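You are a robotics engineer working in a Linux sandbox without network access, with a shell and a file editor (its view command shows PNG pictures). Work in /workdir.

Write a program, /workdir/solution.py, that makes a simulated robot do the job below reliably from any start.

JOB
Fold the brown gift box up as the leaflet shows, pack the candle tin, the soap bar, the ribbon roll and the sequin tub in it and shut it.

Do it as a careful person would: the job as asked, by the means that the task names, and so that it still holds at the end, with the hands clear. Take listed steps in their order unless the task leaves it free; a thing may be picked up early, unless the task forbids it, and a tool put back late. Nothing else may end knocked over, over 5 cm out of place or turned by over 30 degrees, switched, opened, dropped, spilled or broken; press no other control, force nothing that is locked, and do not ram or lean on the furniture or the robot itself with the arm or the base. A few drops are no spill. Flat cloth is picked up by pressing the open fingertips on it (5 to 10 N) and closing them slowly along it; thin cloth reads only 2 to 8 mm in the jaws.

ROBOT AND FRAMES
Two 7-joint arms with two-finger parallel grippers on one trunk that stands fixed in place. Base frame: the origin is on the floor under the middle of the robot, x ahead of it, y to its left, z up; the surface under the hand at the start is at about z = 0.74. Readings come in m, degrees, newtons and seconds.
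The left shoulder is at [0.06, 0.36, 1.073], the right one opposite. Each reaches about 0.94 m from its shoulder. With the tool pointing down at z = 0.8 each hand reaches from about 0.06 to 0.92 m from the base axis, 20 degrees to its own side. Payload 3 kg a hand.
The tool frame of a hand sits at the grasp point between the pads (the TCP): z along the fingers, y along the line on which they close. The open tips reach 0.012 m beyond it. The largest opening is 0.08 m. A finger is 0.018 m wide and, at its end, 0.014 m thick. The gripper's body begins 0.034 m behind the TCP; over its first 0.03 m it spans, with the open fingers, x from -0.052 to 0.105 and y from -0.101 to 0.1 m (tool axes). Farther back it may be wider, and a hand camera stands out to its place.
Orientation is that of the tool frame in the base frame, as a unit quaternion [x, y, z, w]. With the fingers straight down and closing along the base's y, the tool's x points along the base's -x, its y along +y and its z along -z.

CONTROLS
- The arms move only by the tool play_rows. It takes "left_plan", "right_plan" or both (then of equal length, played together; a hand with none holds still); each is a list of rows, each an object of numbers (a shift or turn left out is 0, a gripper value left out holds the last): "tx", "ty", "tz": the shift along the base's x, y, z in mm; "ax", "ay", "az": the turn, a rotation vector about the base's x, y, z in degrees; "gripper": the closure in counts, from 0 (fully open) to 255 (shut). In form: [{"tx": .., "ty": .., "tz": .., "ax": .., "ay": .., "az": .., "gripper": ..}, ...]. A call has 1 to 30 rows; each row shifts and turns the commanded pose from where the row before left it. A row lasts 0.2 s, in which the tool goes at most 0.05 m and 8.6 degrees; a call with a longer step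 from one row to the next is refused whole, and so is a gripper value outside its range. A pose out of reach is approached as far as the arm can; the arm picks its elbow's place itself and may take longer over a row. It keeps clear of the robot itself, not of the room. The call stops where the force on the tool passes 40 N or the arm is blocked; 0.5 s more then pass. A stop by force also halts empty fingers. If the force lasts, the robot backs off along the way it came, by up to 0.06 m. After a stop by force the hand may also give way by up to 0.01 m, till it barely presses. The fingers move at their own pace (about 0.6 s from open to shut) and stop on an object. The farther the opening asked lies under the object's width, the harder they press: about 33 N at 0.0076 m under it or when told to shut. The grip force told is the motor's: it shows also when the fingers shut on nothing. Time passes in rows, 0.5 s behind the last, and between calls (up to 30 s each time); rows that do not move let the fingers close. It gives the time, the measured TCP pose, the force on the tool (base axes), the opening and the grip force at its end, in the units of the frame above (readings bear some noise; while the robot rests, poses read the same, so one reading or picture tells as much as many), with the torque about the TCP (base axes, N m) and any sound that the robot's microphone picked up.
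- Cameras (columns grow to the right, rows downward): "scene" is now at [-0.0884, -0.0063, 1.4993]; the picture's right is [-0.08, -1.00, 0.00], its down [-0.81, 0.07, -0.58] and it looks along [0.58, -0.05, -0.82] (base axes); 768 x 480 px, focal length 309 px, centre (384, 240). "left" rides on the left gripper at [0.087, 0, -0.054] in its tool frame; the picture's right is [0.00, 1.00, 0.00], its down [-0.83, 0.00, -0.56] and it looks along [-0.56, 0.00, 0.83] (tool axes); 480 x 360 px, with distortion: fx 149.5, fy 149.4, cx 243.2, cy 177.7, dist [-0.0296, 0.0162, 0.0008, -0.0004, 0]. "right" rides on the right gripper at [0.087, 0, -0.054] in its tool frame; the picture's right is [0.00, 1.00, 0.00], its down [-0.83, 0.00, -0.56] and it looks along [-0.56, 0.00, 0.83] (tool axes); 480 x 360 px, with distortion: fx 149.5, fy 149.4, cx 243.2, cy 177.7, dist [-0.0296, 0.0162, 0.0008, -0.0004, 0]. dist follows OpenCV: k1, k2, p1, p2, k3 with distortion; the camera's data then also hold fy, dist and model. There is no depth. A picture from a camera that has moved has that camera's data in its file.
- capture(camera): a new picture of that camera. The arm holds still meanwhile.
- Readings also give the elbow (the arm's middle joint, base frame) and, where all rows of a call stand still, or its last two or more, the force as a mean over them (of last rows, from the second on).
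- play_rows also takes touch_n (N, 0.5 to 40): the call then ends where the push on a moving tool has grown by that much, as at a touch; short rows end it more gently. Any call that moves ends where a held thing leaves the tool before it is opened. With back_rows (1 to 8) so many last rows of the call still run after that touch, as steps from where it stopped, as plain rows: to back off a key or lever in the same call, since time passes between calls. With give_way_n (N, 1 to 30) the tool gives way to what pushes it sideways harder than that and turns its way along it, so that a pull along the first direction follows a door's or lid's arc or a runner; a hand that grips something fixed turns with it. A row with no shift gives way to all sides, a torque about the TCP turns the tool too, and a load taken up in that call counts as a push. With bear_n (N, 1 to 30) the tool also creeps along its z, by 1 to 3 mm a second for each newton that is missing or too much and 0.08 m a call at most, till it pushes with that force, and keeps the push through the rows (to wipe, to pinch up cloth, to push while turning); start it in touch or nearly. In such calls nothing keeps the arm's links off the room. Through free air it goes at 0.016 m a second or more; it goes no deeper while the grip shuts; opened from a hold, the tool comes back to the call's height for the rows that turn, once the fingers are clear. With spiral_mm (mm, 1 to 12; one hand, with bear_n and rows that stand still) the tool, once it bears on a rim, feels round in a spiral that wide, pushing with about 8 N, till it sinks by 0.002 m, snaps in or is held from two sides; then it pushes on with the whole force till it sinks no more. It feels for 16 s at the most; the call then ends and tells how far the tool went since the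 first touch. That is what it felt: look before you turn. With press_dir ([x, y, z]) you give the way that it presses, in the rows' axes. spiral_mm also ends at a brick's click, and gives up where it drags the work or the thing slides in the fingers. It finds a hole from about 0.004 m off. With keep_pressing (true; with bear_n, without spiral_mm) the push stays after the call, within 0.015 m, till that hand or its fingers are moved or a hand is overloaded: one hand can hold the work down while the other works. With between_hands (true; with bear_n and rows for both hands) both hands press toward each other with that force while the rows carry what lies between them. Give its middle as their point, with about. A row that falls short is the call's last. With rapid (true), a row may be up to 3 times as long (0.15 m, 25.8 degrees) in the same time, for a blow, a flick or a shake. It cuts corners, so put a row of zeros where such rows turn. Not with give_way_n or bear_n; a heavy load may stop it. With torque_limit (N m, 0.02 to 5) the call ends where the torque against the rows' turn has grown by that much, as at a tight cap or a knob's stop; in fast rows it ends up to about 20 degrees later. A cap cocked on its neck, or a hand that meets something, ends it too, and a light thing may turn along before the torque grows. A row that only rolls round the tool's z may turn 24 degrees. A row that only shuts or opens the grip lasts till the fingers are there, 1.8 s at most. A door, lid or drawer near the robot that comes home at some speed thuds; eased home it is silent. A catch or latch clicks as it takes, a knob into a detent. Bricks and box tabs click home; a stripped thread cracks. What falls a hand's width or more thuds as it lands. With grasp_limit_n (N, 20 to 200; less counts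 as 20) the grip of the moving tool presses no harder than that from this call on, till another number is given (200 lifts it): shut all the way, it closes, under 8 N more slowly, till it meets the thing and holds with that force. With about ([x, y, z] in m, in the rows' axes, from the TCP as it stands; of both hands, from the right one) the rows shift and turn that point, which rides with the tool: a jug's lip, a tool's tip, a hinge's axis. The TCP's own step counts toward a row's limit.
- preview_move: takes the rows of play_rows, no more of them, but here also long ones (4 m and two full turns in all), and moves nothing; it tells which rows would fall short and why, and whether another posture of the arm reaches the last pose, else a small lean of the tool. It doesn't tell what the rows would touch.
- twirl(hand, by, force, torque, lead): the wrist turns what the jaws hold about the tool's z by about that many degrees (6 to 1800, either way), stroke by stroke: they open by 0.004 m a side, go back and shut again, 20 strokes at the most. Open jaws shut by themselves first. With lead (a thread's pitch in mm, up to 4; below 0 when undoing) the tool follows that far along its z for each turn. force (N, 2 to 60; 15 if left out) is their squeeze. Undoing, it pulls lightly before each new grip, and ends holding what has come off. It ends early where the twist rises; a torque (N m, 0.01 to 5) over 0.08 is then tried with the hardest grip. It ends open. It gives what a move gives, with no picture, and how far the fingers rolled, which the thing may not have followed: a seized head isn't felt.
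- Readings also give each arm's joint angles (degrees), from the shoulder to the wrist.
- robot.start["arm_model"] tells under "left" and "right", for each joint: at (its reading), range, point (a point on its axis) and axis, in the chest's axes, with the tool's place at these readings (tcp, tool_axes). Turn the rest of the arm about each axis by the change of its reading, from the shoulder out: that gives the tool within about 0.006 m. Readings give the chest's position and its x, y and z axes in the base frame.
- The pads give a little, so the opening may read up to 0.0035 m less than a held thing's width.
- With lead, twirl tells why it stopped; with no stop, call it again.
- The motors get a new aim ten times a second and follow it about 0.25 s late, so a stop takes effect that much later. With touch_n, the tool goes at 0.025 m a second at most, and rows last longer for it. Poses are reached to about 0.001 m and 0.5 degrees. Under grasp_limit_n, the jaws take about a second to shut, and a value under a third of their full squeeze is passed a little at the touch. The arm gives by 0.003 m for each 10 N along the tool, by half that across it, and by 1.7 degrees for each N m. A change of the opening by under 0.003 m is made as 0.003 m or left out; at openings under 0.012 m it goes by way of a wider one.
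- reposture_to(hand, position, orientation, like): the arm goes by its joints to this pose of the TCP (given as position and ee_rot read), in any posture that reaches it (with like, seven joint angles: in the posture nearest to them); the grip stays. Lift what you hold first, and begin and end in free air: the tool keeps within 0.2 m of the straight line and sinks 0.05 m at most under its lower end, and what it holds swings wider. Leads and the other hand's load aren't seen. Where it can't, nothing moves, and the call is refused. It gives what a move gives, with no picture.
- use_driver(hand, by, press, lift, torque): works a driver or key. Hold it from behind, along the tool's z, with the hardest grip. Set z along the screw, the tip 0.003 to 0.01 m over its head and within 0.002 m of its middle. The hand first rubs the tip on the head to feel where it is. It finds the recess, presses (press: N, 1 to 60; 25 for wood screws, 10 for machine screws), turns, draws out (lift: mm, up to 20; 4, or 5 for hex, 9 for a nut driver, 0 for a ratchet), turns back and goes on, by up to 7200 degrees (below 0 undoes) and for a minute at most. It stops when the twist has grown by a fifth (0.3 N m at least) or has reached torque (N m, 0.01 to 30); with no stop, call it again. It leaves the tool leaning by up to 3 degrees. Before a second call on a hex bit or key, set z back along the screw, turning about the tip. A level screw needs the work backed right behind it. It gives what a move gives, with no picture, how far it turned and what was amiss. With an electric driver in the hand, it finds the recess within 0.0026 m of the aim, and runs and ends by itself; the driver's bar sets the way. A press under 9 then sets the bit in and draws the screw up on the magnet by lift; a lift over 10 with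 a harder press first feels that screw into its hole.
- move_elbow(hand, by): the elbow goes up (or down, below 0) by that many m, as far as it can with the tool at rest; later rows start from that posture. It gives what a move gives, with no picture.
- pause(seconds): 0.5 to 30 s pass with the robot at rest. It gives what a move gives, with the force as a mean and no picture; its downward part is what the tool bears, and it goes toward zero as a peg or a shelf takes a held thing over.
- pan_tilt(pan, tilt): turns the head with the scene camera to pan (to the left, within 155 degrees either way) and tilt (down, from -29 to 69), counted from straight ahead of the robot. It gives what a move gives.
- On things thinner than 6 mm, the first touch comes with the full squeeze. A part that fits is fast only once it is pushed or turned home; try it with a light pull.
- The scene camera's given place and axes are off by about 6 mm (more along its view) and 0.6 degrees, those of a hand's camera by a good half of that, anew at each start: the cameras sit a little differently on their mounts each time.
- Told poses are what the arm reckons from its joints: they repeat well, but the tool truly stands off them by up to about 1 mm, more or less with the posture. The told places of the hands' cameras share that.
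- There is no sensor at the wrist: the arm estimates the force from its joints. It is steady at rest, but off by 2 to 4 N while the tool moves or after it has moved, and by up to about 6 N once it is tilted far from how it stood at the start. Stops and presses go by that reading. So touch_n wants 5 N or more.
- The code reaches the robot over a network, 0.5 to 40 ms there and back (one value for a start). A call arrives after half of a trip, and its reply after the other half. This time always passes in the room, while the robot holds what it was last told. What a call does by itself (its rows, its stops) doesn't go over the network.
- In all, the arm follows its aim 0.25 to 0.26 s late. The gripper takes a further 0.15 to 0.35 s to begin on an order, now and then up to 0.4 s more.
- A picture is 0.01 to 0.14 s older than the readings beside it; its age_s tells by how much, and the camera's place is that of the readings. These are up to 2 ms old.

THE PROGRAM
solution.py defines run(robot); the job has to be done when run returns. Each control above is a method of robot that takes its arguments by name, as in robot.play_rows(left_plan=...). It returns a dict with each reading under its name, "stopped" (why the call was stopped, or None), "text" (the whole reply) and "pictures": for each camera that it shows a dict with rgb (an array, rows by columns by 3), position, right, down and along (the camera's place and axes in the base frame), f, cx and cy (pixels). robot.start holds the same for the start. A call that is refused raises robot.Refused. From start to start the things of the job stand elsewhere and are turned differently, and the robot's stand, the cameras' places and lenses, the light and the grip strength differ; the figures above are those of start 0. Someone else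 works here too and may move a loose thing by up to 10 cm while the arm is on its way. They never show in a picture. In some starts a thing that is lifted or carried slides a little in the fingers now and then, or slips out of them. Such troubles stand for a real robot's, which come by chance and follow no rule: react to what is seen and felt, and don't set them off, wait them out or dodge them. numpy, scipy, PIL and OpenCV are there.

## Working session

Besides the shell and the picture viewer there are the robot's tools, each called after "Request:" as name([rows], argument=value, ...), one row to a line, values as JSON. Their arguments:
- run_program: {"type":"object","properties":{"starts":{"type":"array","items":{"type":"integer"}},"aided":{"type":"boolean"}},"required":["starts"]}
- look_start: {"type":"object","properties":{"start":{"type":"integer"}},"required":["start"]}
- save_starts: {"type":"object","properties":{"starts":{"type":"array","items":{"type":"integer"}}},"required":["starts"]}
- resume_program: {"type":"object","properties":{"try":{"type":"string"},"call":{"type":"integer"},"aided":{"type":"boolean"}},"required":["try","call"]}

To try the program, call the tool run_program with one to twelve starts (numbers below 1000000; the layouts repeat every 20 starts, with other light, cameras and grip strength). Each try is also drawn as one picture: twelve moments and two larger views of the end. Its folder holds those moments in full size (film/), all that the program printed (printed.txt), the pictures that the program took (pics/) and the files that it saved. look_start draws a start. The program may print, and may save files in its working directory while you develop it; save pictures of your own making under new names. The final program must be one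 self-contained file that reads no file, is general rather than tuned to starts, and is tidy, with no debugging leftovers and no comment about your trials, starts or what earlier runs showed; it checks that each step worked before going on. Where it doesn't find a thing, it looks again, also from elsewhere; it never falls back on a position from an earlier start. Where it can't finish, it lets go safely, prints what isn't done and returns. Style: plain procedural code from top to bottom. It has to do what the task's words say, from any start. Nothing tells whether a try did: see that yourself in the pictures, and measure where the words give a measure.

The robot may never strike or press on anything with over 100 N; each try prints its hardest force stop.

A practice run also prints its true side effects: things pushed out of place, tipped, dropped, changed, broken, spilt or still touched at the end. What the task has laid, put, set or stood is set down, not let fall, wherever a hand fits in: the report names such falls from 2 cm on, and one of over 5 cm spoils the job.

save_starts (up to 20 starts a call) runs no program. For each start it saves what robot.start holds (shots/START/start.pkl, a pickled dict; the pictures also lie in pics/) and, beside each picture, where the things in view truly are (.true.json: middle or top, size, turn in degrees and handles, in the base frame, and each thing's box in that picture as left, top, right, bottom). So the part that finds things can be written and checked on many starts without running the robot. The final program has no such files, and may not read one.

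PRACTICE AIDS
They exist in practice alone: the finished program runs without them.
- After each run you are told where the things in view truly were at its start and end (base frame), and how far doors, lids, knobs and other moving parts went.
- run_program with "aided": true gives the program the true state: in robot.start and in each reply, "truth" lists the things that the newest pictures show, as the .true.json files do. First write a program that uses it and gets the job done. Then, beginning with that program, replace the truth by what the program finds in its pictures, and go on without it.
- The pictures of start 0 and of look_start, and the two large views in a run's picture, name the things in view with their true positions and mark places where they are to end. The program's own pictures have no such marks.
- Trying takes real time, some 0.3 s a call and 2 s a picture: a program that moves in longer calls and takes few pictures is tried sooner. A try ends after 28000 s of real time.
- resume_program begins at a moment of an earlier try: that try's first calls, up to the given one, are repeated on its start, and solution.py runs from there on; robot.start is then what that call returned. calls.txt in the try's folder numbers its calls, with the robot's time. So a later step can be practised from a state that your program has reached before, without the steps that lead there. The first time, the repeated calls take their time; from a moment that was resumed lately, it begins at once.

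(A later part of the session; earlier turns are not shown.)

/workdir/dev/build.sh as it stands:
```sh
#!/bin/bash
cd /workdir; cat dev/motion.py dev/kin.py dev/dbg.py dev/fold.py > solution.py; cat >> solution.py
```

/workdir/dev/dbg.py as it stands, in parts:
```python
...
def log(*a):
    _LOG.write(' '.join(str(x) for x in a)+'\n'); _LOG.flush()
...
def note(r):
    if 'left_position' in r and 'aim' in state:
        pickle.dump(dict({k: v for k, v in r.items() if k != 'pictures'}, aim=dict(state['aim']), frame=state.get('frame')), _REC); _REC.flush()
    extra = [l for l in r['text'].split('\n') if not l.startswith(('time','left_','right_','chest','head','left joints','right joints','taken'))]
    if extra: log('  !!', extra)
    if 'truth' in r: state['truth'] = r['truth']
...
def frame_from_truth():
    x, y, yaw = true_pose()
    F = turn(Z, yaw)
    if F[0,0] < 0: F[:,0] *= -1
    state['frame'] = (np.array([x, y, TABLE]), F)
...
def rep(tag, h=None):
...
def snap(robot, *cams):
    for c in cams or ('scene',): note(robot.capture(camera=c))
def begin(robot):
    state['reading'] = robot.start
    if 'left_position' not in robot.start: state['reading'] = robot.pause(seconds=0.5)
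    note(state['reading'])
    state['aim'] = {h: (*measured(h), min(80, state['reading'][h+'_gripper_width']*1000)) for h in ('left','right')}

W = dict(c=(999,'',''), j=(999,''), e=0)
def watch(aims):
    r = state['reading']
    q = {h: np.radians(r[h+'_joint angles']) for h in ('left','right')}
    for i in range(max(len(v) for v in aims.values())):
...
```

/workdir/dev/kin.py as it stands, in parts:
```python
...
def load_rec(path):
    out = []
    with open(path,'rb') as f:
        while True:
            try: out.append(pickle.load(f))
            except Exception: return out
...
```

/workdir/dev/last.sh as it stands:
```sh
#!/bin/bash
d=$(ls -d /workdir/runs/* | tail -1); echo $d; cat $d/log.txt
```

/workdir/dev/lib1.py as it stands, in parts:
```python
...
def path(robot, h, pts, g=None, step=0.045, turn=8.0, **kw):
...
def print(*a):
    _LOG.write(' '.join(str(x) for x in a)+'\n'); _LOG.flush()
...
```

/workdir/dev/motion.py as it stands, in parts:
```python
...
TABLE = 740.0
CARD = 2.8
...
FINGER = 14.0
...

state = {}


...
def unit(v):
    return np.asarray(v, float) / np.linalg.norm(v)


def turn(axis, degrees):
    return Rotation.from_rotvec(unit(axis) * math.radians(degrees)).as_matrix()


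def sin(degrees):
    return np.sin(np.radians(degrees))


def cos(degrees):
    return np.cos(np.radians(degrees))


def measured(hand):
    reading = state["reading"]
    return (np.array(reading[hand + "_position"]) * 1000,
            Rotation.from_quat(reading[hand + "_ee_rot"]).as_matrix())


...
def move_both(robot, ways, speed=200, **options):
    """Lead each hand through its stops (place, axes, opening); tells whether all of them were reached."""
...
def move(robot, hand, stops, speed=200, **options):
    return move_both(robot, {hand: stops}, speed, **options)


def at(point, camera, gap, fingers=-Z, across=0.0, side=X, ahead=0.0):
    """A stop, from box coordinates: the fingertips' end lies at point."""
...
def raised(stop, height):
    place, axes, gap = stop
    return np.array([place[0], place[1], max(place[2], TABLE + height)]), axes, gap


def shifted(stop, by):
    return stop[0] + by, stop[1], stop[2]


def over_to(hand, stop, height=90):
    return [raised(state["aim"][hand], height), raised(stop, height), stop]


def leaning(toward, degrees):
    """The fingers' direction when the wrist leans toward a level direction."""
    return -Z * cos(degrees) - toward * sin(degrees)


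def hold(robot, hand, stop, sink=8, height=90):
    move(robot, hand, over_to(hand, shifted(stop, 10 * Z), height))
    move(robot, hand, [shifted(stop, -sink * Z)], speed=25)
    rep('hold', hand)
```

```bash
cd /workdir; python3 - <<'E'
s=open('dev/motion.py').read()
s=s[:s.index("def hold(")]+'''def pressed(hand, stop, sink):
    """The aim that presses straight down; the arm, as it gives, would else slide away from its base."""
    back = BASES[hand] - stop[0] * [1, 1, 0]
    return shifted(stop, sink * (0.38 * unit(back) - Z))


def hold(robot, hand, stop, sink=10, height=90):
    move(robot, hand, over_to(hand, shifted(stop, 8 * Z), height))
    move(robot, hand, [shifted(stop, Z), pressed(hand, stop, sink)], speed=25)
    rep('hold', hand)
'''
s=s.replace("state = {}\n",'BASES = {"left": np.array([60.0, 360.0, 0.0]), "right": np.array([60.0, -360.0, 0.0])}\n\nstate = {}\n')
open('dev/motion.py','w').write(s)
s=open('dev/dbg.py').read()
s=s.replace("'right joints','taken'","'right joints','taken','stops so far'")
open('dev/dbg.py','w').write(s)
E
cat > dev/fold.py <<'E'

def crease(robot, hand, hinge, out, length, camera, final, lean=0, overhangs=False):
    """Lift a flat flap by its edge and bend it over, so far that it springs back to upright."""
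    hinge = np.array([*hinge, 0.0])

    def corner(reach, height, angle=0):
        fingers = leaning(camera, np.interp(angle, (45, 105), (0, lean))) + np.interp(angle, (20, 90), (0.03, -0.15)) * out
        return at(hinge + reach * out + height * Z, camera, 0, fingers, -FINGER, out, 9)

    below = 9 if overhangs else 2
    move(robot, hand, over_to(hand, corner(length + 6, 10)))
    for top in (60,) if overhangs else (24, 60):
        move(robot, hand, [corner(length + 6, -below), corner(length - 6, -below)], speed=25); rep('edge', hand)
        arc = [corner(length * cos(a) - np.interp(a, (20, 60), (6, 2)), length * sin(a) - below, a) for a in range(0, top + 1, 4)]
        move(robot, hand, arc + arc[-1:] * 4 * (top < 50)); rep('lifted', hand)
        if top < 50:
            move(robot, hand, [corner(length + 6, length * sin(top) - 2)], speed=60); rep('rest', hand)
    way = [corner(length * cos(a) + CARD / 2, length * sin(a) - 10, a) for a in (75, 90)]
    way += [corner((length - 10) * cos(a) + CARD / 2 * sin(a), (length - 10) * sin(a) + CARD / 2 * (1 - cos(a)), a) for a in np.linspace(105, final, 4)]
    move(robot, hand, way + way[-1:] * 18, speed=50); rep('bent', hand)
    move(robot, hand, way[-2:-5:-1] + [corner(8, length - 10, 105), corner(8, 78, 105)], speed=80); rep('done', hand)


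def fold_ear(robot, hand, sx, sy, final=168):
    hinge = np.array([sx * 100, sy * 88.0, 25.0])
    out, along = sx * X, sy * Y

    def push(a):
        ray = along * cos(a) - out * sin(a)
        normal = out * cos(a) + along * sin(a)
        fingers = leaning(out, 12 * cos(a))
        return at(hinge + 42 * ray + normal * (CARD / 2 + FINGER * abs(normal[0]) + 9 * abs(normal[1])), along, 0, fingers)

    move(robot, hand, over_to(hand, push(-30)))
    move(robot, hand, [push(a) for a in np.linspace(0, 90, 7)], speed=60); rep('ear 90', hand)
    move(robot, hand, [push(a) for a in np.linspace(105, final, 5)] + [push(final)] * 15, speed=60); rep('ear bent', hand)
    move(robot, hand, [push(130), push(100), push(85), raised(push(85), 90)], speed=100); rep('ear done', hand)


def drag(robot, A, B, goal):
    origin, frame = state["frame"]
    spots = {B: np.array([50, -20, CARD]), A: np.array([50, 250, CARD])}
    for hand, spot in spots.items():
        hold(robot, hand, at(spot, -X, 0), sink=3, height=40)
    spin = np.degrees(np.arctan2(frame[1, 0], frame[0, 0]))
    ways = {A: [], B: []}
    for part in np.linspace(0, 1, int(np.linalg.norm(goal - origin) / 5 + abs(spin)) + 2)[1:]:
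        state["frame"] = origin + (goal - origin) * part, turn(Z, -spin * part) @ frame
        for hand, spot in spots.items():
            ways[hand].append(pressed(hand, at(spot, -X, 0), 3))
    move_both(robot, ways); rep('dragged', A)
    move_both(robot, {hand: [raised(state["aim"][hand], 60)] for hand in spots})
E
cat > /tmp/r.py <<'E'

def run(robot):
    begin(robot); frame_from_truth()
    A, B = 'left', 'right'
    move_both(robot, {A: [at((0,250,150), -X, 0)], B: [at((0,-100,150), -X, 0)]})
    snap(robot)
    drag(robot, A, B, np.array([504,-75,TABLE]))
    move(robot, B, [at((0,-170,90), -Y, 0)])
    for sx in (1, -1):
        snap(robot); frame_from_truth()
        hold(robot, A, at((-sx*25,70,CARD), -X, 80))
        frame_from_truth()
        crease(robot, B, (sx*96.5, -78), sx*X, 53.5, -Y, 151, 10, sx<0)
        move(robot, B, [at((0,-170,90), -Y, 0)])
    hold(robot, A, at((0,100,CARD), -X, 80), sink=7)
    snap(robot); frame_from_truth()
    for sx in (1, -1):
        fold_ear(robot, B, sx, -1)
    move(robot, B, [at((0,-250,150), -Y, 0)])
    snap(robot); rep('end')
E
dev/build.sh < /tmp/r.py; python3 dev/dry.py 8
```

```text
== start 8
bent  CLR 38 8.18 8.10
bent  CLR 35 8.18 8.3
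ear bent  CLR 28 8.18 8.17
ear done  CLR 33 8.18 8.19
ear bent  CLR 26 8.18 8.19
ear done  CLR 30 8.18 8.19
```

Request:
run_program(starts=[8], aided=true)

```text
start 8: the program ran to its end; ended at 94 s after 43 calls; force stops 0; side effects: fair box is still touched; fair box back is still touched; fair box lid is still touched; picture: runs/022_start8/film.png
truly, at the start (base frame, m): brown gift box middle [0.542, -0.087, 0.741], turned -1.0 degrees; candle tin middle [0.615, -0.406, 0.753], turned -20.0 degrees; brown gift box inside top [0.542, -0.085, 0.743], turned -1.0 degrees; soap bar middle [0.544, -0.508, 0.752], turned -123.0 degrees; ribbon roll middle [0.587, 0.372, 0.75], turned 12.0 degrees; sequin tub middle [0.688, 0.34, 0.752], turned -95.0 degrees; brown gift box lid flap middle [0.548, 0.253, 0.741], turned to 0.0 degrees (shut 90.0, open 0.0); brown gift box lid middle [0.546, 0.144, 0.741], turned to 0.0 degrees (shut 90.0, open 0.0); brown gift box inner wall middle [0.54, -0.264, 0.741], turned to -0.0 degrees (shut 90.0, open 0.0); brown gift box left lid wing middle [0.433, 0.15, 0.741], turned to 0.0 degrees (shut 90.0, open 0.0); brown gift box wall top middle [0.54, -0.235, 0.741], turned to -0.0 degrees (shut 90.0, open 0.0); brown gift box front wall middle [0.541, -0.205, 0.741], turned to -0.0 degrees (shut 90.0, open 0.0); brown gift box right lid wing middle [0.659, 0.146, 0.741], turned to 0.0 degrees (shut 90.0, open 0.0); brown gift box back wall middle [0.544, 0.031, 0.741], turned to -0.0 degrees (shut 90.0, open 0.0); brown gift box left front ear middle [0.418, -0.202, 0.741], turned to -0.0 degrees (shut 90.0, open 0.0); brown gift box right front ear middle [0.664, -0.206, 0.741], turned to -0.0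 degrees (shut 90.0, open 0.0)
truly, at the end (base frame, m): brown gift box middle [0.504, -0.075, 0.741], turned -1.0 degrees; candle tin middle [0.615, -0.406, 0.753], turned -20.0 degrees; brown gift box inside top [0.504, -0.073, 0.743], turned -1.0 degrees; soap bar middle [0.544, -0.508, 0.752], turned -123.0 degrees; ribbon roll middle [0.587, 0.372, 0.75], turned 12.0 degrees; sequin tub middle [0.688, 0.34, 0.752], turned -95.0 degrees; brown gift box back wall middle [0.506, 0.044, 0.741], turned to -0.0 degrees (shut 90.0, open 0.0); brown gift box right back ear middle [0.611, 0.041, 0.767], turned to -0.5 degrees (shut 90.0, open 0.0); brown gift box left back ear middle [0.401, 0.045, 0.767], turned to -2.4 degrees (shut 90.0, open 0.0); brown gift box lid middle [0.508, 0.157, 0.741], turned to 0.0 degrees (shut 90.0, open 0.0); brown gift box right side middle [0.609, -0.077, 0.767], turned to 71.3 degrees (shut 90.0, open 0.0); brown gift box left side middle [0.4, -0.073, 0.767], turned to 74.5 degrees (shut 90.0, open 0.0); brown gift box inner wall middle [0.501, -0.252, 0.742], turned to 0.1 degrees (shut 90.0, open 0.0); brown gift box right lid wing middle [0.621, 0.158, 0.742], turned to 0.0 degrees (shut 90.0, open 0.0); brown gift box left lid wing middle [0.395, 0.162, 0.742], turned to 0.0 degrees (shut 90.0, open 0.0); brown gift box wall top middle [0.501, -0.223, 0.742], turned to 1.3 degrees (shut 90.0, open 0.0)
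truly, parts that move: brown gift box lid flap turns from 90 (shut) to 0 (open) degrees: 0 at the start, 0 to 0 on the way, 0 at the end; brown gift box lid turns from 90 (shut) to 0 (open) degrees: 0 at the start, 0 to 0 on the way, 0 at the end; brown gift box inner wall turns from 90 (shut) to 0 (open) degrees: -0 at the start, -0 to 0.1 on the way, 0.1 at the end; brown gift box left lid wing turns from 90 (shut) to 0 (open) degrees: 0 at the start, 0 to 0 on the way, 0 at the end; brown gift box wall top turns from 90 (shut) to 0 (open) degrees: -0 at the start, -0 to 1.3 on the way, 1.3 at the end; brown gift box front wall turns from 90 (shut) to 0 (open) degrees: -0 at the start, -0 to -0 on the way, -0 at the end; brown gift box right lid wing turns from 90 (shut) to 0 (open) degrees: 0 at the start, 0 to 0 on the way, 0 at the end; brown gift box back wall turns from 90 (shut) to 0 (open) degrees: -0 at the start, -0 to -0 on the way, -0 at the end
```

```bash
cd /workdir; dev/last.sh
```

```text
/workdir/runs/022_start8
hold t=4.7 r [ 49.4 -20.3  15.6] F[-0.3  0.5  7.9] w=0.0  | box [ 0.6 -0.6  1. ] -1 0
hold t=7.5 l [ 49.8 249.9  14.5] F[-1.5  1.6  5.7] w=0.0  | box [-0.4 -0.6  1. ] -1 0
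dragged t=9.9 l [ 51.1 249.8  14.7] F[ 1.2 -0.3  5.1] w=0.0  | box [ 5. -2.  1.] 0 0
hold t=17.5 l [-24.4  70.3  14.3] F[ 0.   2.5 19.5] w=80.0  | box [ 0.1 -0.6  1. ] 0 0
edge t=22.3 r [161.8 -70.8  13.1] F[ 8.3 -0.   5.1] w=0.0  | box [ 0.1 -0.6  1. ] 0 0
lifted t=25.0 r [156.1 -72.4  31.4] F[ 6.3 -3.9 -2.8] w=0.0 Rs=20 | box [-1.9 -0.6  1. ] -1 0
rest t=26.2 r [168.4 -69.2  32. ] F[ 0.2 -1.4 -0.3] w=0.0 Rs=4 | box [-1.9 -0.6  1. ] -1 0
edge t=28.3 r [159.2 -70.5  13. ] F[ 4.1 -1.   3. ] w=0.0 Rs=4 | box [-1.9 -0.6  1. ] -1 0
lifted t=32.1 r [136.6 -70.7  54.1] F[ 2.8 -0.  -2.5] w=0.0 Rs=57 | box [-2.9 -0.6  1. ] -1 0
bent t=38.4 r [ 76.1 -72.   39.4] F[ 1.7 -0.4  9.7] w=0.0 Rbe=-11 Rfe=-11 Rs=140 | box [-2.9 -0.6  1. ] -1 0 CLR 34 8.18 8.10
done t=40.7 r [120.3 -72.   88.9] F[-1.1  1.8  0.6] w=0.0 Rs=79 | box [-2.9 -0.6  1. ] -1 0 CLR 38 8.18 8.10
hold t=46.3 l [25.7 70.3 14.5] F[-1.6  1.5 18.7] w=80.0 Rs=79 | box [-0.3  0.2  1. ] -1 0
edge t=51.4 r [-160.9  -69.8    2.7] F[-6.8 -1.7  1.2] w=0.0 Rs=79 | box [ 0.7 -0.4  1. ] 0 0 LIM 10 r4
lifted t=55.1 r [-137.7  -70.2   47.3] F[-2.1  0.1 -2.1] w=0.0 Ls=56 Rs=79 | box [ 1.7 -0.4  1. ] 0 0
bent t=61.5 r [-76.2 -70.7  38.2] F[-4.6 -0.8  7.8] w=0.0 Lbe=-16 Lfe=-16 Ls=142 Rs=79 | box [ 1.7 -0.4  1. ] 0 0 CLR 33 8.18 8.3
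done t=63.6 r [-121.7  -71.4   89.2] F[ 1.4 -0.4 -1.2] w=0.0 Lbe=-2 Lfe=-2 Ls=80 Rs=79 | box [ 1.7 -0.4  1. ] 0 0 CLR 37 8.18 8.3
hold t=68.1 l [  0.4 100.5  14.5] F[ 0.4  3.1 13.4] w=80.0 Lbe=-2 Lfe=-2 Rs=79 | box [ 0.7 -0.4  1. ] 0 0
ear 90 t=73.2 r [ 56.6 -99.2  36.1] F[ 0.  -4.9 -0.1] w=0.0 Lbe=-2 Ls=80 Rfe=91 Rs=92 | box [-3.9  2.5  1. ] -1 0
ear bent t=78.1 r [ 71.  -49.4  36.6] F[-0.7 -0.8  0.6] w=0.0 Lbe=-2 Ls=80 Rfe=166 Rs=71 | box [-3.9  2.5  1. ] -1 0 CLR 27 8.18 8.17
ear done t=80.1 r [  58.  -102.2   89.7] F[ 1.9 -0.7  0.4] w=0.0 Lbe=-2 Ls=80 Rfe=94 Rs=71 | box [-3.9  2.5  1. ] -1 0 CLR 31 8.18 8.20
ear 90 t=85.6 r [-58.5 -97.8  37. ] F[ 0.3 -2.1  1.1] w=0.0 Lbe=-2 Lfe=89 Ls=91 Rfe=94 | box [-2.9  1.5  1. ] -1 0 LIM 10 r4
ear bent t=90.5 r [-73.3 -49.7  36.6] F[0.3 0.1 0.4] w=0.0 Lbe=-2 Lfe=160 Ls=75 Rs=71 | box [-2.9  1.5  1. ] -1 0 CLR 26 8.18 8.20
ear done t=92.5 r [ -59.8 -103.2   89.6] F[ 0.2 -1.1 -0.5] w=0.0 Lbe=-2 Lfe=90 Ls=74 Rs=71 | box [-2.9  1.5  1. ] -1 0 CLR 30 8.18 8.20
end t=94.1 Lbe=-2 Ls=74 Rs=71 | box [-2.9  1.5  1. ] -1 0
```

```bash
cd /workdir; tail -4 runs/022_start8/calls.txt | cut -c1-150; cat >> dev/fold.py <<'E'


def nudge_side(robot, hand, sx, y, camera, final=94):
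    out = sx * X
    push = lambda a: at((sx * (98 + 40 * cos(a)), y, 41), camera, 0, leaning(out, 8), -FINGER, out)
    move(robot, hand, over_to(hand, push(55)))
    move(robot, hand, [push(final)] * 4, speed=30); rep('nudged', hand)
    move(robot, hand, [push(65), raised(push(65), 90)], speed=100); rep('nudge done', hand)


def roll_front_wall(robot, hand, x=25, gap=32):
    def face(wall, curl, reach):
        angles = np.array([wall, wall + curl / 2, wall + curl, wall + curl - 90])
        lengths = np.array([53.1, 7.1, reach, CARD / 2])
        return np.array([x, -91.8 - lengths @ cos(angles), CARD / 2 + lengths @ sin(angles)])

    def outer(point, lean=-2):
        return at(point, -X, gap, leaning(-Y, lean), gap / 2 + FINGER, Y)

    def inner(point, lean, gap=gap):
        return at(point, -X, gap, leaning(-Y, lean), gap / 2, Y)

    edge = face(0, 0, 51)
    move(robot, hand, over_to(hand, outer(edge - 8 * Y + 10 * Z)))
    for top in (21, 45):
        move(robot, hand, [outer(edge - 8 * Y - 2 * Z), outer(edge + 5 * Y - 2 * Z)], speed=25); rep('edge', hand)
        arc = [outer(face(a, min(a, 18), 51) + np.interp(a, (20, 45), (5, 3)) * Y - 2 * Z) for a in np.arange(0, top + 1, 1.5)]
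        move(robot, hand, arc + arc[-1:] * 4 * (top < 40)); rep('lifted', hand)
        if top < 40:
            move(robot, hand, [shifted(arc[-1], -32 * Y)], speed=60); rep('rest', hand)
    for p, lean in ((face(58, 18, 51) - 9 * Z, 3), (face(72, 18, 42), 8), (face(90, 20, 42), 10), (face(91, 45, 40), 12), (face(91, 75, 38), 15)):
        move(robot, hand, [outer(p, lean)], speed=50); rep('wall', hand)
    for z, lean in ((58, 15), (48, 12), (38, 8), (30, 4), (22, 0)):
        move(robot, hand, [inner((x, -93.2 + gap * cos(lean) - 2, z), lean)], speed=25); rep('roll', hand)
    for g in (24, 18, 14):
        move(robot, hand, [inner((x, -93.2 + g, 22), 0, g)] * 4, speed=25); rep('close', hand); log(state['reading'][hand + '_grasp_force'])
E
cat > /tmp/r.py <<'E'

def run(robot):
    begin(robot); snap(robot, 'right'); frame_from_truth()
    A, B = 'left', 'right'
    hold(robot, A, at((0,100,CARD), -X, 80), sink=7, height=25)
    for sx in (1, -1):
        nudge_side(robot, B, sx, -70, -Y)
    move(robot, B, [at((25,-200,150), -X, 32)])
    hold(robot, A, at((-45,70,CARD), -X, 80), height=25)
    snap(robot, 'right'); frame_from_truth()
    roll_front_wall(robot, B)
    snap(robot, 'left', 'right'); rep('end')
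E
dev/build.sh < /tmp/r.py; python3 dev/dry.py 8
```

```text
40 90.5 s play_rows
41 92.5 s play_rows
42 94.1 s play_rows
43 94.1 s capture
== start 8
roll  CLR 38 6.4 5.8
roll  CLR 31 6.4 5.8
roll  CLR 27 6.4 5.8
roll  CLR 23 6.3 5.8
close  CLR 24 6.3 5.8
close  CLR 26 8.18 8.10
close  CLR 26 8.18 8.10
```

Request:
resume_program(try="022_start8", call=42, aided=true)

```text
start 8: the program ran to its end; ended at 148 s after 35 calls; force stops 1, the hardest at 41 N; side effects: fair box is still touched; fair box back is still touched; picture: runs/023_start8/film.png
truly, at the start (base frame, m): brown gift box middle [0.542, -0.087, 0.741], turned -1.0 degrees; candle tin middle [0.615, -0.406, 0.753], turned -20.0 degrees; brown gift box inside top [0.542, -0.085, 0.743], turned -1.0 degrees; soap bar middle [0.544, -0.508, 0.752], turned -123.0 degrees; ribbon roll middle [0.587, 0.372, 0.75], turned 12.0 degrees; sequin tub middle [0.688, 0.34, 0.752], turned -95.0 degrees; brown gift box lid flap middle [0.548, 0.253, 0.741], turned to 0.0 degrees (shut 90.0, open 0.0); brown gift box lid middle [0.546, 0.144, 0.741], turned to 0.0 degrees (shut 90.0, open 0.0); brown gift box inner wall middle [0.54, -0.264, 0.741], turned to -0.0 degrees (shut 90.0, open 0.0); brown gift box left lid wing middle [0.433, 0.15, 0.741], turned to 0.0 degrees (shut 90.0, open 0.0); brown gift box wall top middle [0.54, -0.235, 0.741], turned to -0.0 degrees (shut 90.0, open 0.0); brown gift box front wall middle [0.541, -0.205, 0.741], turned to -0.0 degrees (shut 90.0, open 0.0); brown gift box right lid wing middle [0.659, 0.146, 0.741], turned to 0.0 degrees (shut 90.0, open 0.0); brown gift box back wall middle [0.544, 0.031, 0.741], turned to -0.0 degrees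 (shut 90.0, open 0.0); brown gift box left front ear middle [0.418, -0.202, 0.741], turned to -0.0 degrees (shut 90.0, open 0.0); brown gift box right front ear middle [0.664, -0.206, 0.741], turned to -0.0 degrees (shut 90.0, open 0.0)
truly, at the end (base frame, m): brown gift box middle [0.502, -0.069, 0.741], turned -1.0 degrees; candle tin middle [0.615, -0.406, 0.753], turned -20.0 degrees; brown gift box inside top [0.502, -0.067, 0.743], turned -1.0 degrees; soap bar middle [0.544, -0.508, 0.752], turned -123.0 degrees; ribbon roll middle [0.587, 0.372, 0.75], turned 12.0 degrees; sequin tub middle [0.688, 0.34, 0.752], turned -95.0 degrees; brown gift box front wall middle [0.5, -0.187, 0.742], turned to 0.7 degrees (shut 90.0, open 0.0); brown gift box right front ear middle [0.574, -0.156, 0.773], turned to 93.7 degrees (shut 90.0, open 0.0); brown gift box wall top middle [0.5, -0.217, 0.742], turned to 1.0 degrees (shut 90.0, open 0.0); brown gift box back wall middle [0.504, 0.049, 0.741], turned to -0.0 degrees (shut 90.0, open 0.0); brown gift box left back ear middle [0.402, 0.05, 0.767], turned to -2.4 degrees (shut 90.0, open 0.0); brown gift box left side middle [0.401, -0.067, 0.768], turned to 80.3 degrees (shut 90.0, open 0.0); brown gift box inner wall middle [0.499, -0.246, 0.743], turned to 0.4 degrees (shut 90.0, open 0.0); brown gift box left front ear middle [0.429, -0.156, 0.773], turned to 90.1 degrees (shut 90.0, open 0.0); brown gift box right side middle [0.604, -0.071, 0.768], turned to 79.2 degrees (shut 90.0, open 0.0); brown gift box right back ear middle [0.606, 0.047, 0.767], turned to -0.5 degrees (shut 90.0, open 0.0)
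truly, parts that move: brown gift box lid flap turns from 90 (shut) to 0 (open) degrees: 0 at the start, 0 to 0 on the way, 0 at the end; brown gift box lid turns from 90 (shut) to 0 (open) degrees: 0 at the start, 0 to 0 on the way, 0 at the end; brown gift box inner wall turns from 90 (shut) to 0 (open) degrees: -0 at the start, -0 to 0.4 on the way, 0.4 at the end; brown gift box left lid wing turns from 90 (shut) to 0 (open) degrees: 0 at the start, 0 to 0 on the way, 0 at the end; brown gift box wall top turns from 90 (shut) to 0 (open) degrees: -0 at the start, -0 to 1.3 on the way, 1 at the end; brown gift box front wall turns from 90 (shut) to 0 (open) degrees: -0 at the start, -0 to 0.8 on the way, 0.7 at the end; brown gift box right lid wing turns from 90 (shut) to 0 (open) degrees: 0 at the start, 0 to 0 on the way, 0 at the end; brown gift box back wall turns from 90 (shut) to 0 (open) degrees: -0 at the start, -0 to -0 on the way, -0 at the end
```

```bash
cd /workdir; dev/last.sh; ls $(ls -d runs/* | tail -1)/pics/*.png
```

```text
/workdir/runs/023_start8
hold t=96.6 l [ -1.2 100.8  14.5] F[-4.7  7.1 28.3] w=80.0 Lbe=-2 Ls=74 Rs=71 | box [ 0.1 -0.5  1. ] -1 0
nudged t=101.0 r [111.  -69.4  50.9] F[ 1.8 -0.2  1.1] w=0.0 Lbe=-2 Ls=74 Rfe=94 Rs=92 | box [ 0.1 -0.5  1. ] -1 0
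nudge done t=102.1 r [130.6 -69.3  90.4] F[-0.4 -0.8  0.5] w=0.0 Lbe=-2 Ls=74 Rfe=94 Rs=79 | box [ 0.1 -0.5  1. ] -1 0
nudged t=106.8 r [-111.1  -69.9   51. ] F[-2.5 -0.7  1. ] w=0.0 Lbe=-2 Lfe=90 Ls=92 Rs=79 | box [ 0.1 -0.5  1. ] -1 0 CLR 38 8.18 8.19
nudge done t=107.9 r [-130.1  -70.2   89.6] F[-0.9 -1.4 -0.3] w=0.0 Lbe=-2 Lfe=90 Ls=80 Rs=79 | box [ 0.1 -0.5  1. ] -1 0
hold t=113.8 l [-46.1  70.5  14.3] F[-4.8  5.7 37.1] w=80.0 Lbe=-2 Lfe=90 Ls=80 Rfe=94 Rs=79 | box [-0.9 -0.5  1. ] -1 0
  !! ['stopped in row 6 (left hand): the force on the tool passed its limit at 41 N (the readings are from after the stop); the commanded pose is now the measured one']
edge t=117.6 r [  25.2 -229.6   13.1] F[-1.9 -7.   5.8] w=31.0 Lbe=-2 Lfe=90 Ls=80 Rfe=94 Rs=79 | box [-0.9  2.5  2. ] -1 0
lifted t=121.9 r [  24.  -212.7   65.8] F[ 0.2 -2.  -0.9] w=32.0 Lbe=-2 Lfe=90 Ls=80 Rfe=94 Rs=79 | box [-1.   5.5  1. ] -1 0
rest t=123.1 r [  24.5 -244.2   65.7] F[-0.9  0.3 -0.5] w=32.0 Lbe=-2 Lfe=90 Ls=80 Rs=79 | box [-1.   5.5  1. ] -1 0
edge t=126.6 r [  25.4 -230.5   13.4] F[-2.9 -8.6 10. ] w=30.7 Lbe=-2 Lfe=90 Ls=80 Rfe=94 Rs=79 | box [-1.   5.5  1. ] -1 0
lifted t=133.9 r [  24.1 -185.1  100.1] F[ 1.8 -1.8  0.1] w=32.0 Lbe=-2 Lfe=90 Ls=80 Rfe=94 Rs=79 | box [-1.   5.5  1. ] -1 0
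wall t=134.8 r [  24.  -167.4  103.3] F[-1.  -0.7 -0.3] w=32.0 Lbe=-2 Lfe=90 Ls=80 Rfe=94 Rs=79 | box [-1.   5.5  1. ] -1 0
wall t=136.0 r [  24.5 -143.5  108.5] F[-0.2 -1.3 -0.1] w=32.0 Lbe=-2 Lfe=90 Ls=80 Rfe=94 Rs=79 | box [-1.   5.5  2. ] -1 0
wall t=137.3 r [  23.9 -109.8  107.6] F[-0.5 -0.6  0.7] w=32.0 Lbe=-2 Lfe=90 Ls=80 Rfe=94 Rs=79 | box [-1.   5.5  2. ] -1 0
wall t=138.4 r [ 24.  -92.4  94.9] F[ 0.9  1.  -0.7] w=32.0 Lbe=-2 Lfe=90 Ls=80 Rfe=94 Rs=79 | box [-1.   5.5  1. ] -1 0
wall t=139.5 r [ 24.3 -82.9  74. ] F[ 0.9 -1.2 -0.7] w=32.0 Lbe=-2 Lfe=90 Ls=80 Rfe=94 Rs=79 | box [-1.   5.5  1. ] -1 0
roll t=140.5 r [ 24.1 -82.9  65.4] F[0.3 0.5 0.6] w=32.0 Lbe=-2 Lfe=90 Ls=80 Rfe=94 Rs=79 | box [-1.   5.5  1. ] -1 0 CLR 38 8.18 8.10
roll t=141.4 r [ 25.1 -83.1  55.7] F[-0.5 -0.  -1.5] w=32.0 Lbe=-2 Lfe=90 Ls=80 Rfe=94 Rs=79 | box [-1.   5.5  1. ] -1 0 CLR 31 8.18 8.10
roll t=142.3 r [ 24.6 -81.9  47.1] F[ 0.  -1.8 -1.4] w=32.0 Lbe=-2 Lfe=90 Ls=80 Rfe=94 Rs=79 | box [-1.   5.5  2. ] -1 0 CLR 26 8.18 8.10
roll t=143.3 r [ 25.  -81.   40.7] F[-0.1 -0.7  0.1] w=32.0 Lbe=-2 Lfe=90 Ls=80 Rfe=94 Rs=79 | box [-1.   5.5  1. ] -1 0 CLR 24 8.18 8.10
roll t=144.2 r [ 24.3 -80.1  33.5] F[ 0.8 -0.9 -1.2] w=32.0 Lbe=-2 Lfe=90 Ls=80 Rfe=94 Rs=79 | box [-1.   5.5  1. ] -1 0 CLR 22 8.18 8.10
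close t=145.5 r [ 24.5 -81.7  33.9] F[ 1.2 -0.9 -1. ] w=24.0 Lbe=-2 Lfe=90 Ls=80 Rfe=94 Rs=79 | box [-1.   5.5  1. ] -1 0 CLR 24 8.18 8.10
0.2
close t=146.9 r [ 24.3 -84.8  33.9] F[ 0.6 -0.8 -1. ] w=17.9 Lbe=-2 Lfe=90 Ls=80 Rfe=94 Rs=79 | box [-1.   5.5  1. ] -1 0 CLR 24 8.18 8.10
0.0
close t=148.2 r [ 24.3 -86.7  33.9] F[ 0.6 -1.  -1.4] w=14.1 Lbe=-2 Lfe=90 Ls=80 Rfe=94 Rs=79 | box [-1.   5.5  1. ] -1 0 CLR 24 8.18 8.10
0.0
end t=148.2 Lbe=-2 Lfe=90 Ls=80 Rfe=94 Rs=79 | box [-1.   5.5  1. ] -1 0
runs/023_start8/pics/058_right.png
runs/023_start8/pics/073_right.png
runs/023_start8/pics/098_left.png
runs/023_start8/pics/099_right.png
```

```bash
cd /workdir; cat > dev/build.sh <<'E'
#!/bin/bash
cd /workdir; cat dev/motion.py dev/kin.py dev/dbg.py dev/fold.py > solution.py; cat >> solution.py
if [ -n "$1" ]; then python3 - $1 $2 >> solution.py <<'P'
import sys; sys.path.insert(0,'dev')
from kin import load_rec
t = [float(l.split()[1]) for l in open(f'runs/{sys.argv[1]}/calls.txt') if l.split()[0]==sys.argv[2]][0]
r = min(load_rec(f'runs/{sys.argv[1]}/rec.pkl'), key=lambda r: abs(r['time']-t))
print('RESUME =', dict(aim={h:(a[0].tolist(),a[1].tolist(),float(a[2])) for h,a in r['aim'].items()}, frame=[v.tolist() for v in r['frame']]))
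P
fi
E
python3 - <<'E'
s=open('dev/dbg.py').read()
s=s.replace("for h in ('left','right')}\n\nW =","""for h in ('left','right')}
    if 'RESUME' in globals() and state['reading']['time'] > 5:
        state['aim'] = {h: (np.array(a[0]), np.array(a[1]), a[2]) for h, a in RESUME['aim'].items()}
        state['frame'] = tuple(map(np.array, RESUME['frame']))

W =""")
open('dev/dbg.py','w').write(s)
s=open('dev/fold.py').read()
a=s.index("    below = 9"); b=s.index("    way = [corner(length * cos(a) + CARD / 2, ")
s=s[:a]+'''    arc = [corner(length * cos(a), length * sin(a), a) for a in range(0, 61, 4)]
    offset = lift_edge(robot, hand, arc, out, 7, overhangs)
'''+s[b:]
s=s.replace("    move(robot, hand, way + way[-1:] * 18","    way = [shifted(stop, offset) for stop in way]\n    move(robot, hand, way + way[-1:] * 18")
a=s.index("    edge = face(0, 0, 51)"); b=s.index("    for p, lean in")
s=s[:a]+'''    lift_edge(robot, hand, [outer(face(a, min(a, 18), 51)) for a in np.arange(0, 46, 1.8)], -Y, 12)
'''+s[b:]
s='''
def lift_edge(robot, hand, arc, out, first, overhangs=False):
    """Push a fingertip against the cut edge of a flap and raise it by friction; gives how far off the edge lay."""
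    out = state["frame"][1] @ out
    start = arc[0]
    move(robot, hand, over_to(hand, shifted(start, 8 * out + 10 * Z)))
    move(robot, hand, [shifted(start, 8 * out - (9 if overhangs else 2.5) * Z)], speed=25)
    level = (measured(hand)[0] - start[0])[2] * Z - 0.6 * Z; rep('table', hand)
    for count in (first, len(arc))[overhangs:]:
        asked = -3
        for _ in range(5):
            move(robot, hand, [shifted(start, level + asked * out)], speed=25)
            found = (measured(hand)[0] - start[0]) @ out; rep(f'edge {asked:.1f} {found:.1f}', hand)
            if found - asked > 3.5:
                break
            asked = found - 5.5
        push = np.interp(range(len(arc)), (first, len(arc)), (5, 1))
        way = [shifted(stop, level + (found - depth) * out) for stop, depth in zip(arc[:count], push)]
        move(robot, hand, way + way[-1:] * 3); rep('lifted', hand)
        if count < len(arc):
            clear = shifted(start, level + (found + 5) * out)
            move(robot, hand, [raised(clear, way[-1][0][2] - TABLE), shifted(clear, 3 * Z), shifted(clear, -Z)], speed=50); rep('rest', hand)
    return (found + 1) * out

'''+s
open('dev/fold.py','w').write(s)
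E
dev/build.sh 022_start8 42 < /tmp/r.py; tail -1 solution.py | cut -c1-200
```

```text
RESUME = {'aim': {'left': ([505.211040965767, 25.008080414204613, 747.8], [[-0.9999449268642727, 0.010494914883145967, 0.0], [0.010494914883145967, 0.9999449268642727, 0.0], [0.0, 0.0, -1.0]], 80.0), 
```

Request:
resume_program(try="022_start8", call=42, aided=true)

```text
start 8: the program ran to its end; ended at 149 s after 37 calls; force stops 3, the hardest at 53 N; side effects: fair box is still touched; fair box front is still touched; fair box inner is still touched; fair box back is still touched; picture: runs/024_start8/film.png
truly, at the start (base frame, m): brown gift box middle [0.542, -0.087, 0.741], turned -1.0 degrees; candle tin middle [0.615, -0.406, 0.753], turned -20.0 degrees; brown gift box inside top [0.542, -0.085, 0.743], turned -1.0 degrees; soap bar middle [0.544, -0.508, 0.752], turned -123.0 degrees; ribbon roll middle [0.587, 0.372, 0.75], turned 12.0 degrees; sequin tub middle [0.688, 0.34, 0.752], turned -95.0 degrees; brown gift box lid flap middle [0.548, 0.253, 0.741], turned to 0.0 degrees (shut 90.0, open 0.0); brown gift box lid middle [0.546, 0.144, 0.741], turned to 0.0 degrees (shut 90.0, open 0.0); brown gift box inner wall middle [0.54, -0.264, 0.741], turned to -0.0 degrees (shut 90.0, open 0.0); brown gift box left lid wing middle [0.433, 0.15, 0.741], turned to 0.0 degrees (shut 90.0, open 0.0); brown gift box wall top middle [0.54, -0.235, 0.741], turned to -0.0 degrees (shut 90.0, open 0.0); brown gift box front wall middle [0.541, -0.205, 0.741], turned to -0.0 degrees (shut 90.0, open 0.0); brown gift box right lid wing middle [0.659, 0.146, 0.741], turned to 0.0 degrees (shut 90.0, open 0.0); brown gift box back wall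 middle [0.544, 0.031, 0.741], turned to -0.0 degrees (shut 90.0, open 0.0); brown gift box left front ear middle [0.418, -0.202, 0.741], turned to -0.0 degrees (shut 90.0, open 0.0); brown gift box right front ear middle [0.664, -0.206, 0.741], turned to -0.0 degrees (shut 90.0, open 0.0)
truly, at the end (base frame, m): brown gift box middle [0.504, -0.074, 0.741], turned -1.0 degrees; candle tin middle [0.615, -0.406, 0.753], turned -20.0 degrees; brown gift box inside top [0.504, -0.073, 0.743], turned -1.0 degrees; soap bar middle [0.544, -0.508, 0.752], turned -123.0 degrees; ribbon roll middle [0.587, 0.372, 0.75], turned 12.0 degrees; sequin tub middle [0.688, 0.34, 0.752], turned -95.0 degrees; brown gift box inner wall middle [0.503, -0.15, 0.769], turned to 61.7 degrees (shut 90.0, open 0.0); brown gift box front wall middle [0.503, -0.166, 0.768], turned to 89.8 degrees (shut 90.0, open 0.0); brown gift box wall top middle [0.503, -0.163, 0.794], turned to 96.9 degrees (shut 90.0, open 0.0); brown gift box back wall middle [0.506, 0.044, 0.741], turned to 0.0 degrees (shut 90.0, open 0.0); brown gift box left back ear middle [0.409, 0.045, 0.768], turned to -2.4 degrees (shut 90.0, open 0.0); brown gift box left side middle [0.408, -0.073, 0.768], turned to 90.3 degrees (shut 90.0, open 0.0); brown gift box right side middle [0.601, -0.076, 0.768], turned to 90.3 degrees (shut 90.0, open 0.0); brown gift box right back ear middle [0.603, 0.042, 0.768], turned to -0.5 degrees (shut 90.0, open 0.0); brown gift box lid middle [0.508, 0.157, 0.741], turned to -0.0 degrees (shut 90.0, open 0.0); brown gift box left lid wing middle [0.396, 0.162, 0.742], turned to 0.0 degrees (shut 90.0, open 0.0)
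truly, parts that move: brown gift box lid flap turns from 90 (shut) to 0 (open) degrees: 0 at the start, 0 to 0 on the way, 0 at the end; brown gift box lid turns from 90 (shut) to 0 (open) degrees: 0 at the start, 0 to 0 on the way, -0 at the end; brown gift box inner wall turns from 90 (shut) to 0 (open) degrees: -0 at the start, -0.4 to 61.7 on the way, 61.7 at the end; brown gift box left lid wing turns from 90 (shut) to 0 (open) degrees: 0 at the start, 0 to 0 on the way, 0 at the end; brown gift box wall top turns from 90 (shut) to 0 (open) degrees: -0 at the start, -0.7 to 98 on the way, 96.9 at the end; brown gift box front wall turns from 90 (shut) to 0 (open) degrees: -0 at the start, -0 to 93.7 on the way, 89.8 at the end; brown gift box right lid wing turns from 90 (shut) to 0 (open) degrees: 0 at the start, 0 to 0 on the way, 0 at the end; brown gift box back wall turns from 90 (shut) to 0 (open) degrees: -0 at the start, -0 to -0 on the way, 0 at the end
```

```bash
cd /workdir; dev/last.sh | tail -n +7; ls $(ls -d runs/* | tail -1)/pics/*.png
```

```text
hold t=113.9 l [-44.9  70.4  14.5] F[ 0.6  2.  19.8] w=80.0 Lbe=-2 Lfe=90 Ls=80 Rfe=94 Rs=79 | box [-0.9  0.5  1. ] -1 0
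table t=116.8 r [  25.2 -240.5   13.4] F[-3.3 -3.1  6.8] w=31.7 Lbe=-2 Lfe=90 Ls=80 Rfe=94 Rs=79 | box [-0.3  0.1  1. ] -1 0
edge -3.0 -0.6 t=117.9 r [  25.4 -232.    13.7] F[ 0.6 -9.5  3.3] w=30.7 Lbe=-2 Lfe=90 Ls=80 Rfe=94 Rs=79 | box [-0.3  0.1  1. ] -1 0
edge -6.1 -1.4 t=118.6 r [  25.5 -231.2   13.7] F[ -0.2 -13.7   3.8] w=30.1 Lbe=-2 Lfe=90 Ls=80 Rfe=94 Rs=79 | box [-0.3  0.1  1. ] -1 0
lifted t=122.2 r [  25.5 -213.9   65.8] F[ 2.7 -5.4 -0.5] w=31.4 Lbe=-2 Lfe=90 Ls=80 Rfe=94 Rs=79 fw=18 in=11 top=12 | box [-0.3  2.1  1. ] -1 0
rest t=124.5 r [  25.  -236.1   13.4] F[-3.5 -0.3  7. ] w=31.7 Lbe=-2 Lfe=90 Ls=80 Rfe=94 Rs=79 fw=2 | box [-0.3  2.1  1. ] -1 0
edge -3.0 -2.3 t=125.5 r [  24.7 -230.3   13.6] F[-1.4 -2.2  3.1] w=31.7 Lbe=-2 Lfe=90 Ls=80 Rfe=94 Rs=79 fw=2 | box [-0.3  2.1  1. ] -1 0
edge -7.8 -3.3 t=126.2 r [  24.5 -229.3   13.6] F[-1.6 -9.8  4.4] w=30.4 Lbe=-2 Lfe=90 Ls=80 Rfe=94 Rs=79 fw=2 | box [-0.3  2.1  1. ] -1 0
lifted t=132.5 r [  24.3 -182.9  101.7] F[-0.2 -1.5 -2. ] w=31.7 Lbe=-2 Lfe=90 Ls=80 Rfe=94 Rs=79 fw=46 in=8 top=9 | box [-0.3  2.1  1. ] -1 0
wall t=133.5 r [  24.5 -167.7  104.1] F[-0.6 -3.   3.1] w=31.7 Lbe=-2 Lfe=90 Ls=80 Rfe=94 Rs=79 fw=56 in=8 top=9 | box [-0.3  2.1  1. ] -1 0
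wall t=134.6 r [  24.2 -142.4  107.8] F[-1.8 -0.8  0.3] w=31.7 Lbe=-2 Lfe=90 Ls=80 Rfe=94 Rs=79 fw=72 in=7 top=8 | box [-0.3  2.1  1. ] -1 0
wall t=135.9 r [  24.1 -109.9  107.5] F[ 0.4 -3.8 -1.1] w=31.7 Lbe=-2 Lfe=96 Ls=80 Rfe=96 Rs=79 fw=91 in=6 top=7 | box [-0.3  2.1  1. ] -1 0
wall t=137.1 r [ 24.3 -91.8  96.8] F[-2.1 -3.3  3.4] w=31.7 Lbe=-2 Lfe=114 Ls=80 Rfe=111 Rs=79 fw=94 in=13 top=22 | box [-0.3  2.1  1. ] -1 0
wall t=138.2 r [ 25.1 -80.6  76.6] F[-0.3  0.1  8.5] w=32.3 Lbe=-2 Lfe=105 Ls=80 Rfe=106 Rs=79 fw=93 in=14 top=52 | box [-0.3  2.1  1. ] -1 0
roll t=139.1 r [ 25.3 -81.2  70.2] F[-1.7  0.9 12. ] w=32.6 Lbe=-2 Lfe=106 Ls=82 Rfe=108 Rs=82 fw=90 in=14 top=64 | box [-0.3  2.1  1. ] -1 0 CLR 37 8.18 8.10
roll t=140.2 r [ 25.2 -78.9  61. ] F[-0.5  2.6 10.4] w=32.6 Lbe=-2 Lfe=108 Ls=91 Rfe=112 Rs=92 fw=91 in=13 top=85 | box [-0.3  2.1  1. ] -1 0 CLR 31 8.18 8.10
roll t=141.1 r [ 25.5 -78.4  61.5] F[-8.8 -1.5 34.2] w=32.6 Lbe=-2 Lfe=108 Ls=91 Rfe=111 Rs=92 fw=91 in=14 top=85 | box [-0.3  2.1  1. ] -1 0 CLR 25 8.18 8.10
  !! ['stopped in row 2 (right hand): the force on the tool passed its limit at 53 N (the readings are from after the stop); the commanded pose is now the measured one']
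roll t=141.9 r [ 26.7 -76.6  63.7] F[ 0.2 -2.1  5.7] w=32.0 Lbe=-2 Lfe=106 Ls=90 Rfe=109 Rs=90 fw=91 in=9 top=85 | box [0.7 3.2 1. ] 0 0 CLR 22 8.18 8.10
  !! ['stopped in row 5 (right hand): the force on the tool passed its limit at 48 N (the readings are from after the stop); the commanded pose is now the measured one']
roll t=143.3 r [ 28.  -76.   64.1] F[-1.4  0.1  7.1] w=32.3 Lbe=-2 Lfe=102 Ls=90 Rfe=106 Rs=90 fw=91 in=12 top=84 | box [1.7 3.2 1. ] 0 0 CLR 22 8.18 8.10
  !! ['stopped in row 6 (right hand): the force on the tool passed its limit at 46 N (the readings are from after the stop); the commanded pose is now the measured one']
close t=144.8 r [ 29.4 -75.1  62.8] F[2.4 0.5 3.9] w=37.4 Lbe=-2 Lfe=98 Ls=88 Rfe=101 Rs=89 fw=90 in=28 top=75 | box [1.7 3.2 2. ] 0 0 CLR 22 8.18 8.10
0.4
close t=147.4 r [ 26.1 -81.3  38.9] F[ 1.6  4.4 15.2] w=20.2 Lbe=-2 Lfe=91 Ls=90 Rfe=91 Rs=90 fw=90 in=60 top=98 | box [0.7 2.2 1. ] -1 0 CLR 22 8.18 8.10
7.4
close t=148.7 r [ 25.6 -83.9  38.3] F[-0.5  3.9 13.4] w=19.8 Lbe=-2 Lfe=90 Ls=90 Rfe=90 Rs=90 fw=90 in=62 top=97 | box [0.7 0.2 1. ] -1 0 CLR 23 8.18 8.10
17.2
end t=148.7 Lbe=-2 Lfe=90 Ls=90 Rs=90 fw=90 in=62 top=97 | box [0.7 0.2 1. ] -1 0
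runs/024_start8/pics/059_right.png
runs/024_start8/pics/074_right.png
runs/024_start8/pics/102_left.png
runs/024_start8/pics/103_right.png
```

```bash
cd /workdir; tail -3 runs/024_start8/calls.txt; head -3 runs/024_start8/calls.txt; cat > /tmp/r2.py <<'E'

def run(robot):
    begin(robot); snap(robot, 'right', 'left')
    A, B = 'left', 'right'
    inner = lambda z, g: at((25, -93.2+max(g,10), z), -X, g, -Z, max(g,10)/2, Y)
    for z, g in ((27,18),(29,14),(30,10),(30,6),(28,6),(25,6),(25,30)):
        move(robot, B, [inner(z, g)]*4, speed=25); rep(f'close {z} {g}', B); log(state['reading']['right_grasp_force'])
    snap(robot, 'left', 'right'); rep('end')
E
dev/build.sh 024_start8 $(tail -3 runs/024_start8/calls.txt | head -1 | cut -d' ' -f1) < /tmp/r2.py
```

```text
77 148.7 s play_rows
78 148.7 s capture
79 148.7 s capture
1 1.8 s play_rows
2 1.8 s capture
3 3.5 s play_rows
```

View /workdir/runs/024_start8/pics/103_right.png

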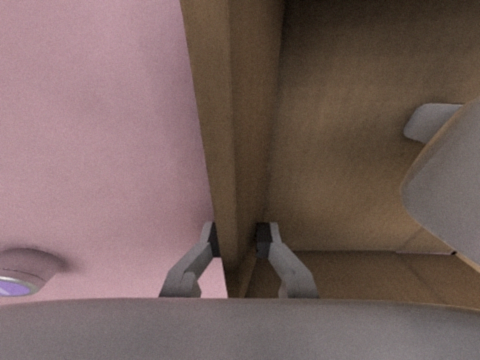

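Request:
resume_program(try="024_start8", call=77, aided=true)

```text
start 8: the program ran to its end; ended at 159 s after 11 calls; force stops 3, the hardest at 53 N; side effects: fair box is still touched; fair box front is still touched; fair box inner is still touched; fair box back is still touched; picture: runs/025_start8/film.png
truly, at the start (base frame, m): brown gift box middle [0.542, -0.087, 0.741], turned -1.0 degrees; candle tin middle [0.615, -0.406, 0.753], turned -20.0 degrees; brown gift box inside top [0.542, -0.085, 0.743], turned -1.0 degrees; soap bar middle [0.544, -0.508, 0.752], turned -123.0 degrees; ribbon roll middle [0.587, 0.372, 0.75], turned 12.0 degrees; sequin tub middle [0.688, 0.34, 0.752], turned -95.0 degrees; brown gift box lid flap middle [0.548, 0.253, 0.741], turned to 0.0 degrees (shut 90.0, open 0.0); brown gift box lid middle [0.546, 0.144, 0.741], turned to 0.0 degrees (shut 90.0, open 0.0); brown gift box inner wall middle [0.54, -0.264, 0.741], turned to -0.0 degrees (shut 90.0, open 0.0); brown gift box left lid wing middle [0.433, 0.15, 0.741], turned to 0.0 degrees (shut 90.0, open 0.0); brown gift box wall top middle [0.54, -0.235, 0.741], turned to -0.0 degrees (shut 90.0, open 0.0); brown gift box front wall middle [0.541, -0.205, 0.741], turned to -0.0 degrees (shut 90.0, open 0.0); brown gift box right lid wing middle [0.659, 0.146, 0.741], turned to 0.0 degrees (shut 90.0, open 0.0); brown gift box back wall middle [0.544, 0.031, 0.741], turned to -0.0 degrees (shut 90.0, open 0.0); brown gift box left front ear middle [0.418, -0.202, 0.741], turned to -0.0 degrees (shut 90.0, open 0.0); brown gift box right front ear middle [0.664, -0.206, 0.741], turned to -0.0 degrees (shut 90.0, open 0.0)
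truly, at the end (base frame, m): brown gift box middle [0.504, -0.076, 0.742], turned -1.0 degrees; candle tin middle [0.615, -0.406, 0.753], turned -20.0 degrees; brown gift box inside top [0.504, -0.074, 0.743], turned -1.0 degrees; soap bar middle [0.544, -0.508, 0.752], turned -123.0 degrees; ribbon roll middle [0.587, 0.372, 0.75], turned 12.0 degrees; sequin tub middle [0.688, 0.34, 0.752], turned -95.0 degrees; brown gift box inner wall middle [0.503, -0.147, 0.773], turned to 63.0 degrees (shut 90.0, open 0.0); brown gift box front wall middle [0.502, -0.168, 0.768], turned to 89.5 degrees (shut 90.0, open 0.0); brown gift box wall top middle [0.503, -0.164, 0.795], turned to 85.4 degrees (shut 90.0, open 0.0); brown gift box back wall middle [0.507, 0.043, 0.741], turned to 0.0 degrees (shut 90.0, open 0.0); brown gift box left back ear middle [0.409, 0.044, 0.768], turned to -2.4 degrees (shut 90.0, open 0.0); brown gift box left side middle [0.407, -0.074, 0.768], turned to 88.8 degrees (shut 90.0, open 0.0); brown gift box right side middle [0.601, -0.078, 0.768], turned to 88.8 degrees (shut 90.0, open 0.0); brown gift box right back ear middle [0.604, 0.04, 0.768], turned to -0.5 degrees (shut 90.0, open 0.0); brown gift box lid middle [0.509, 0.156, 0.741], turned to 0.0 degrees (shut 90.0, open 0.0); brown gift box left lid wing middle [0.397, 0.161, 0.742], turned to 0.0 degrees (shut 90.0, open 0.0)
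truly, parts that move: brown gift box lid flap turns from 90 (shut) to 0 (open) degrees: 0 at the start, 0 to 0 on the way, 0 at the end; brown gift box lid turns from 90 (shut) to 0 (open) degrees: 0 at the start, 0 to 0 on the way, 0 at the end; brown gift box inner wall turns from 90 (shut) to 0 (open) degrees: -0 at the start, -0.4 to 73.5 on the way, 63 at the end; brown gift box left lid wing turns from 90 (shut) to 0 (open) degrees: 0 at the start, 0 to 0 on the way, 0 at the end; brown gift box wall top turns from 90 (shut) to 0 (open) degrees: -0 at the start, -0.7 to 98 on the way, 85.4 at the end; brown gift box front wall turns from 90 (shut) to 0 (open) degrees: -0 at the start, -0 to 93.7 on the way, 89.5 at the end; brown gift box right lid wing turns from 90 (shut) to 0 (open) degrees: 0 at the start, 0 to 0 on the way, 0 at the end; brown gift box back wall turns from 90 (shut) to 0 (open) degrees: -0 at the start, -0 to 0.6 on the way, 0 at the end
```

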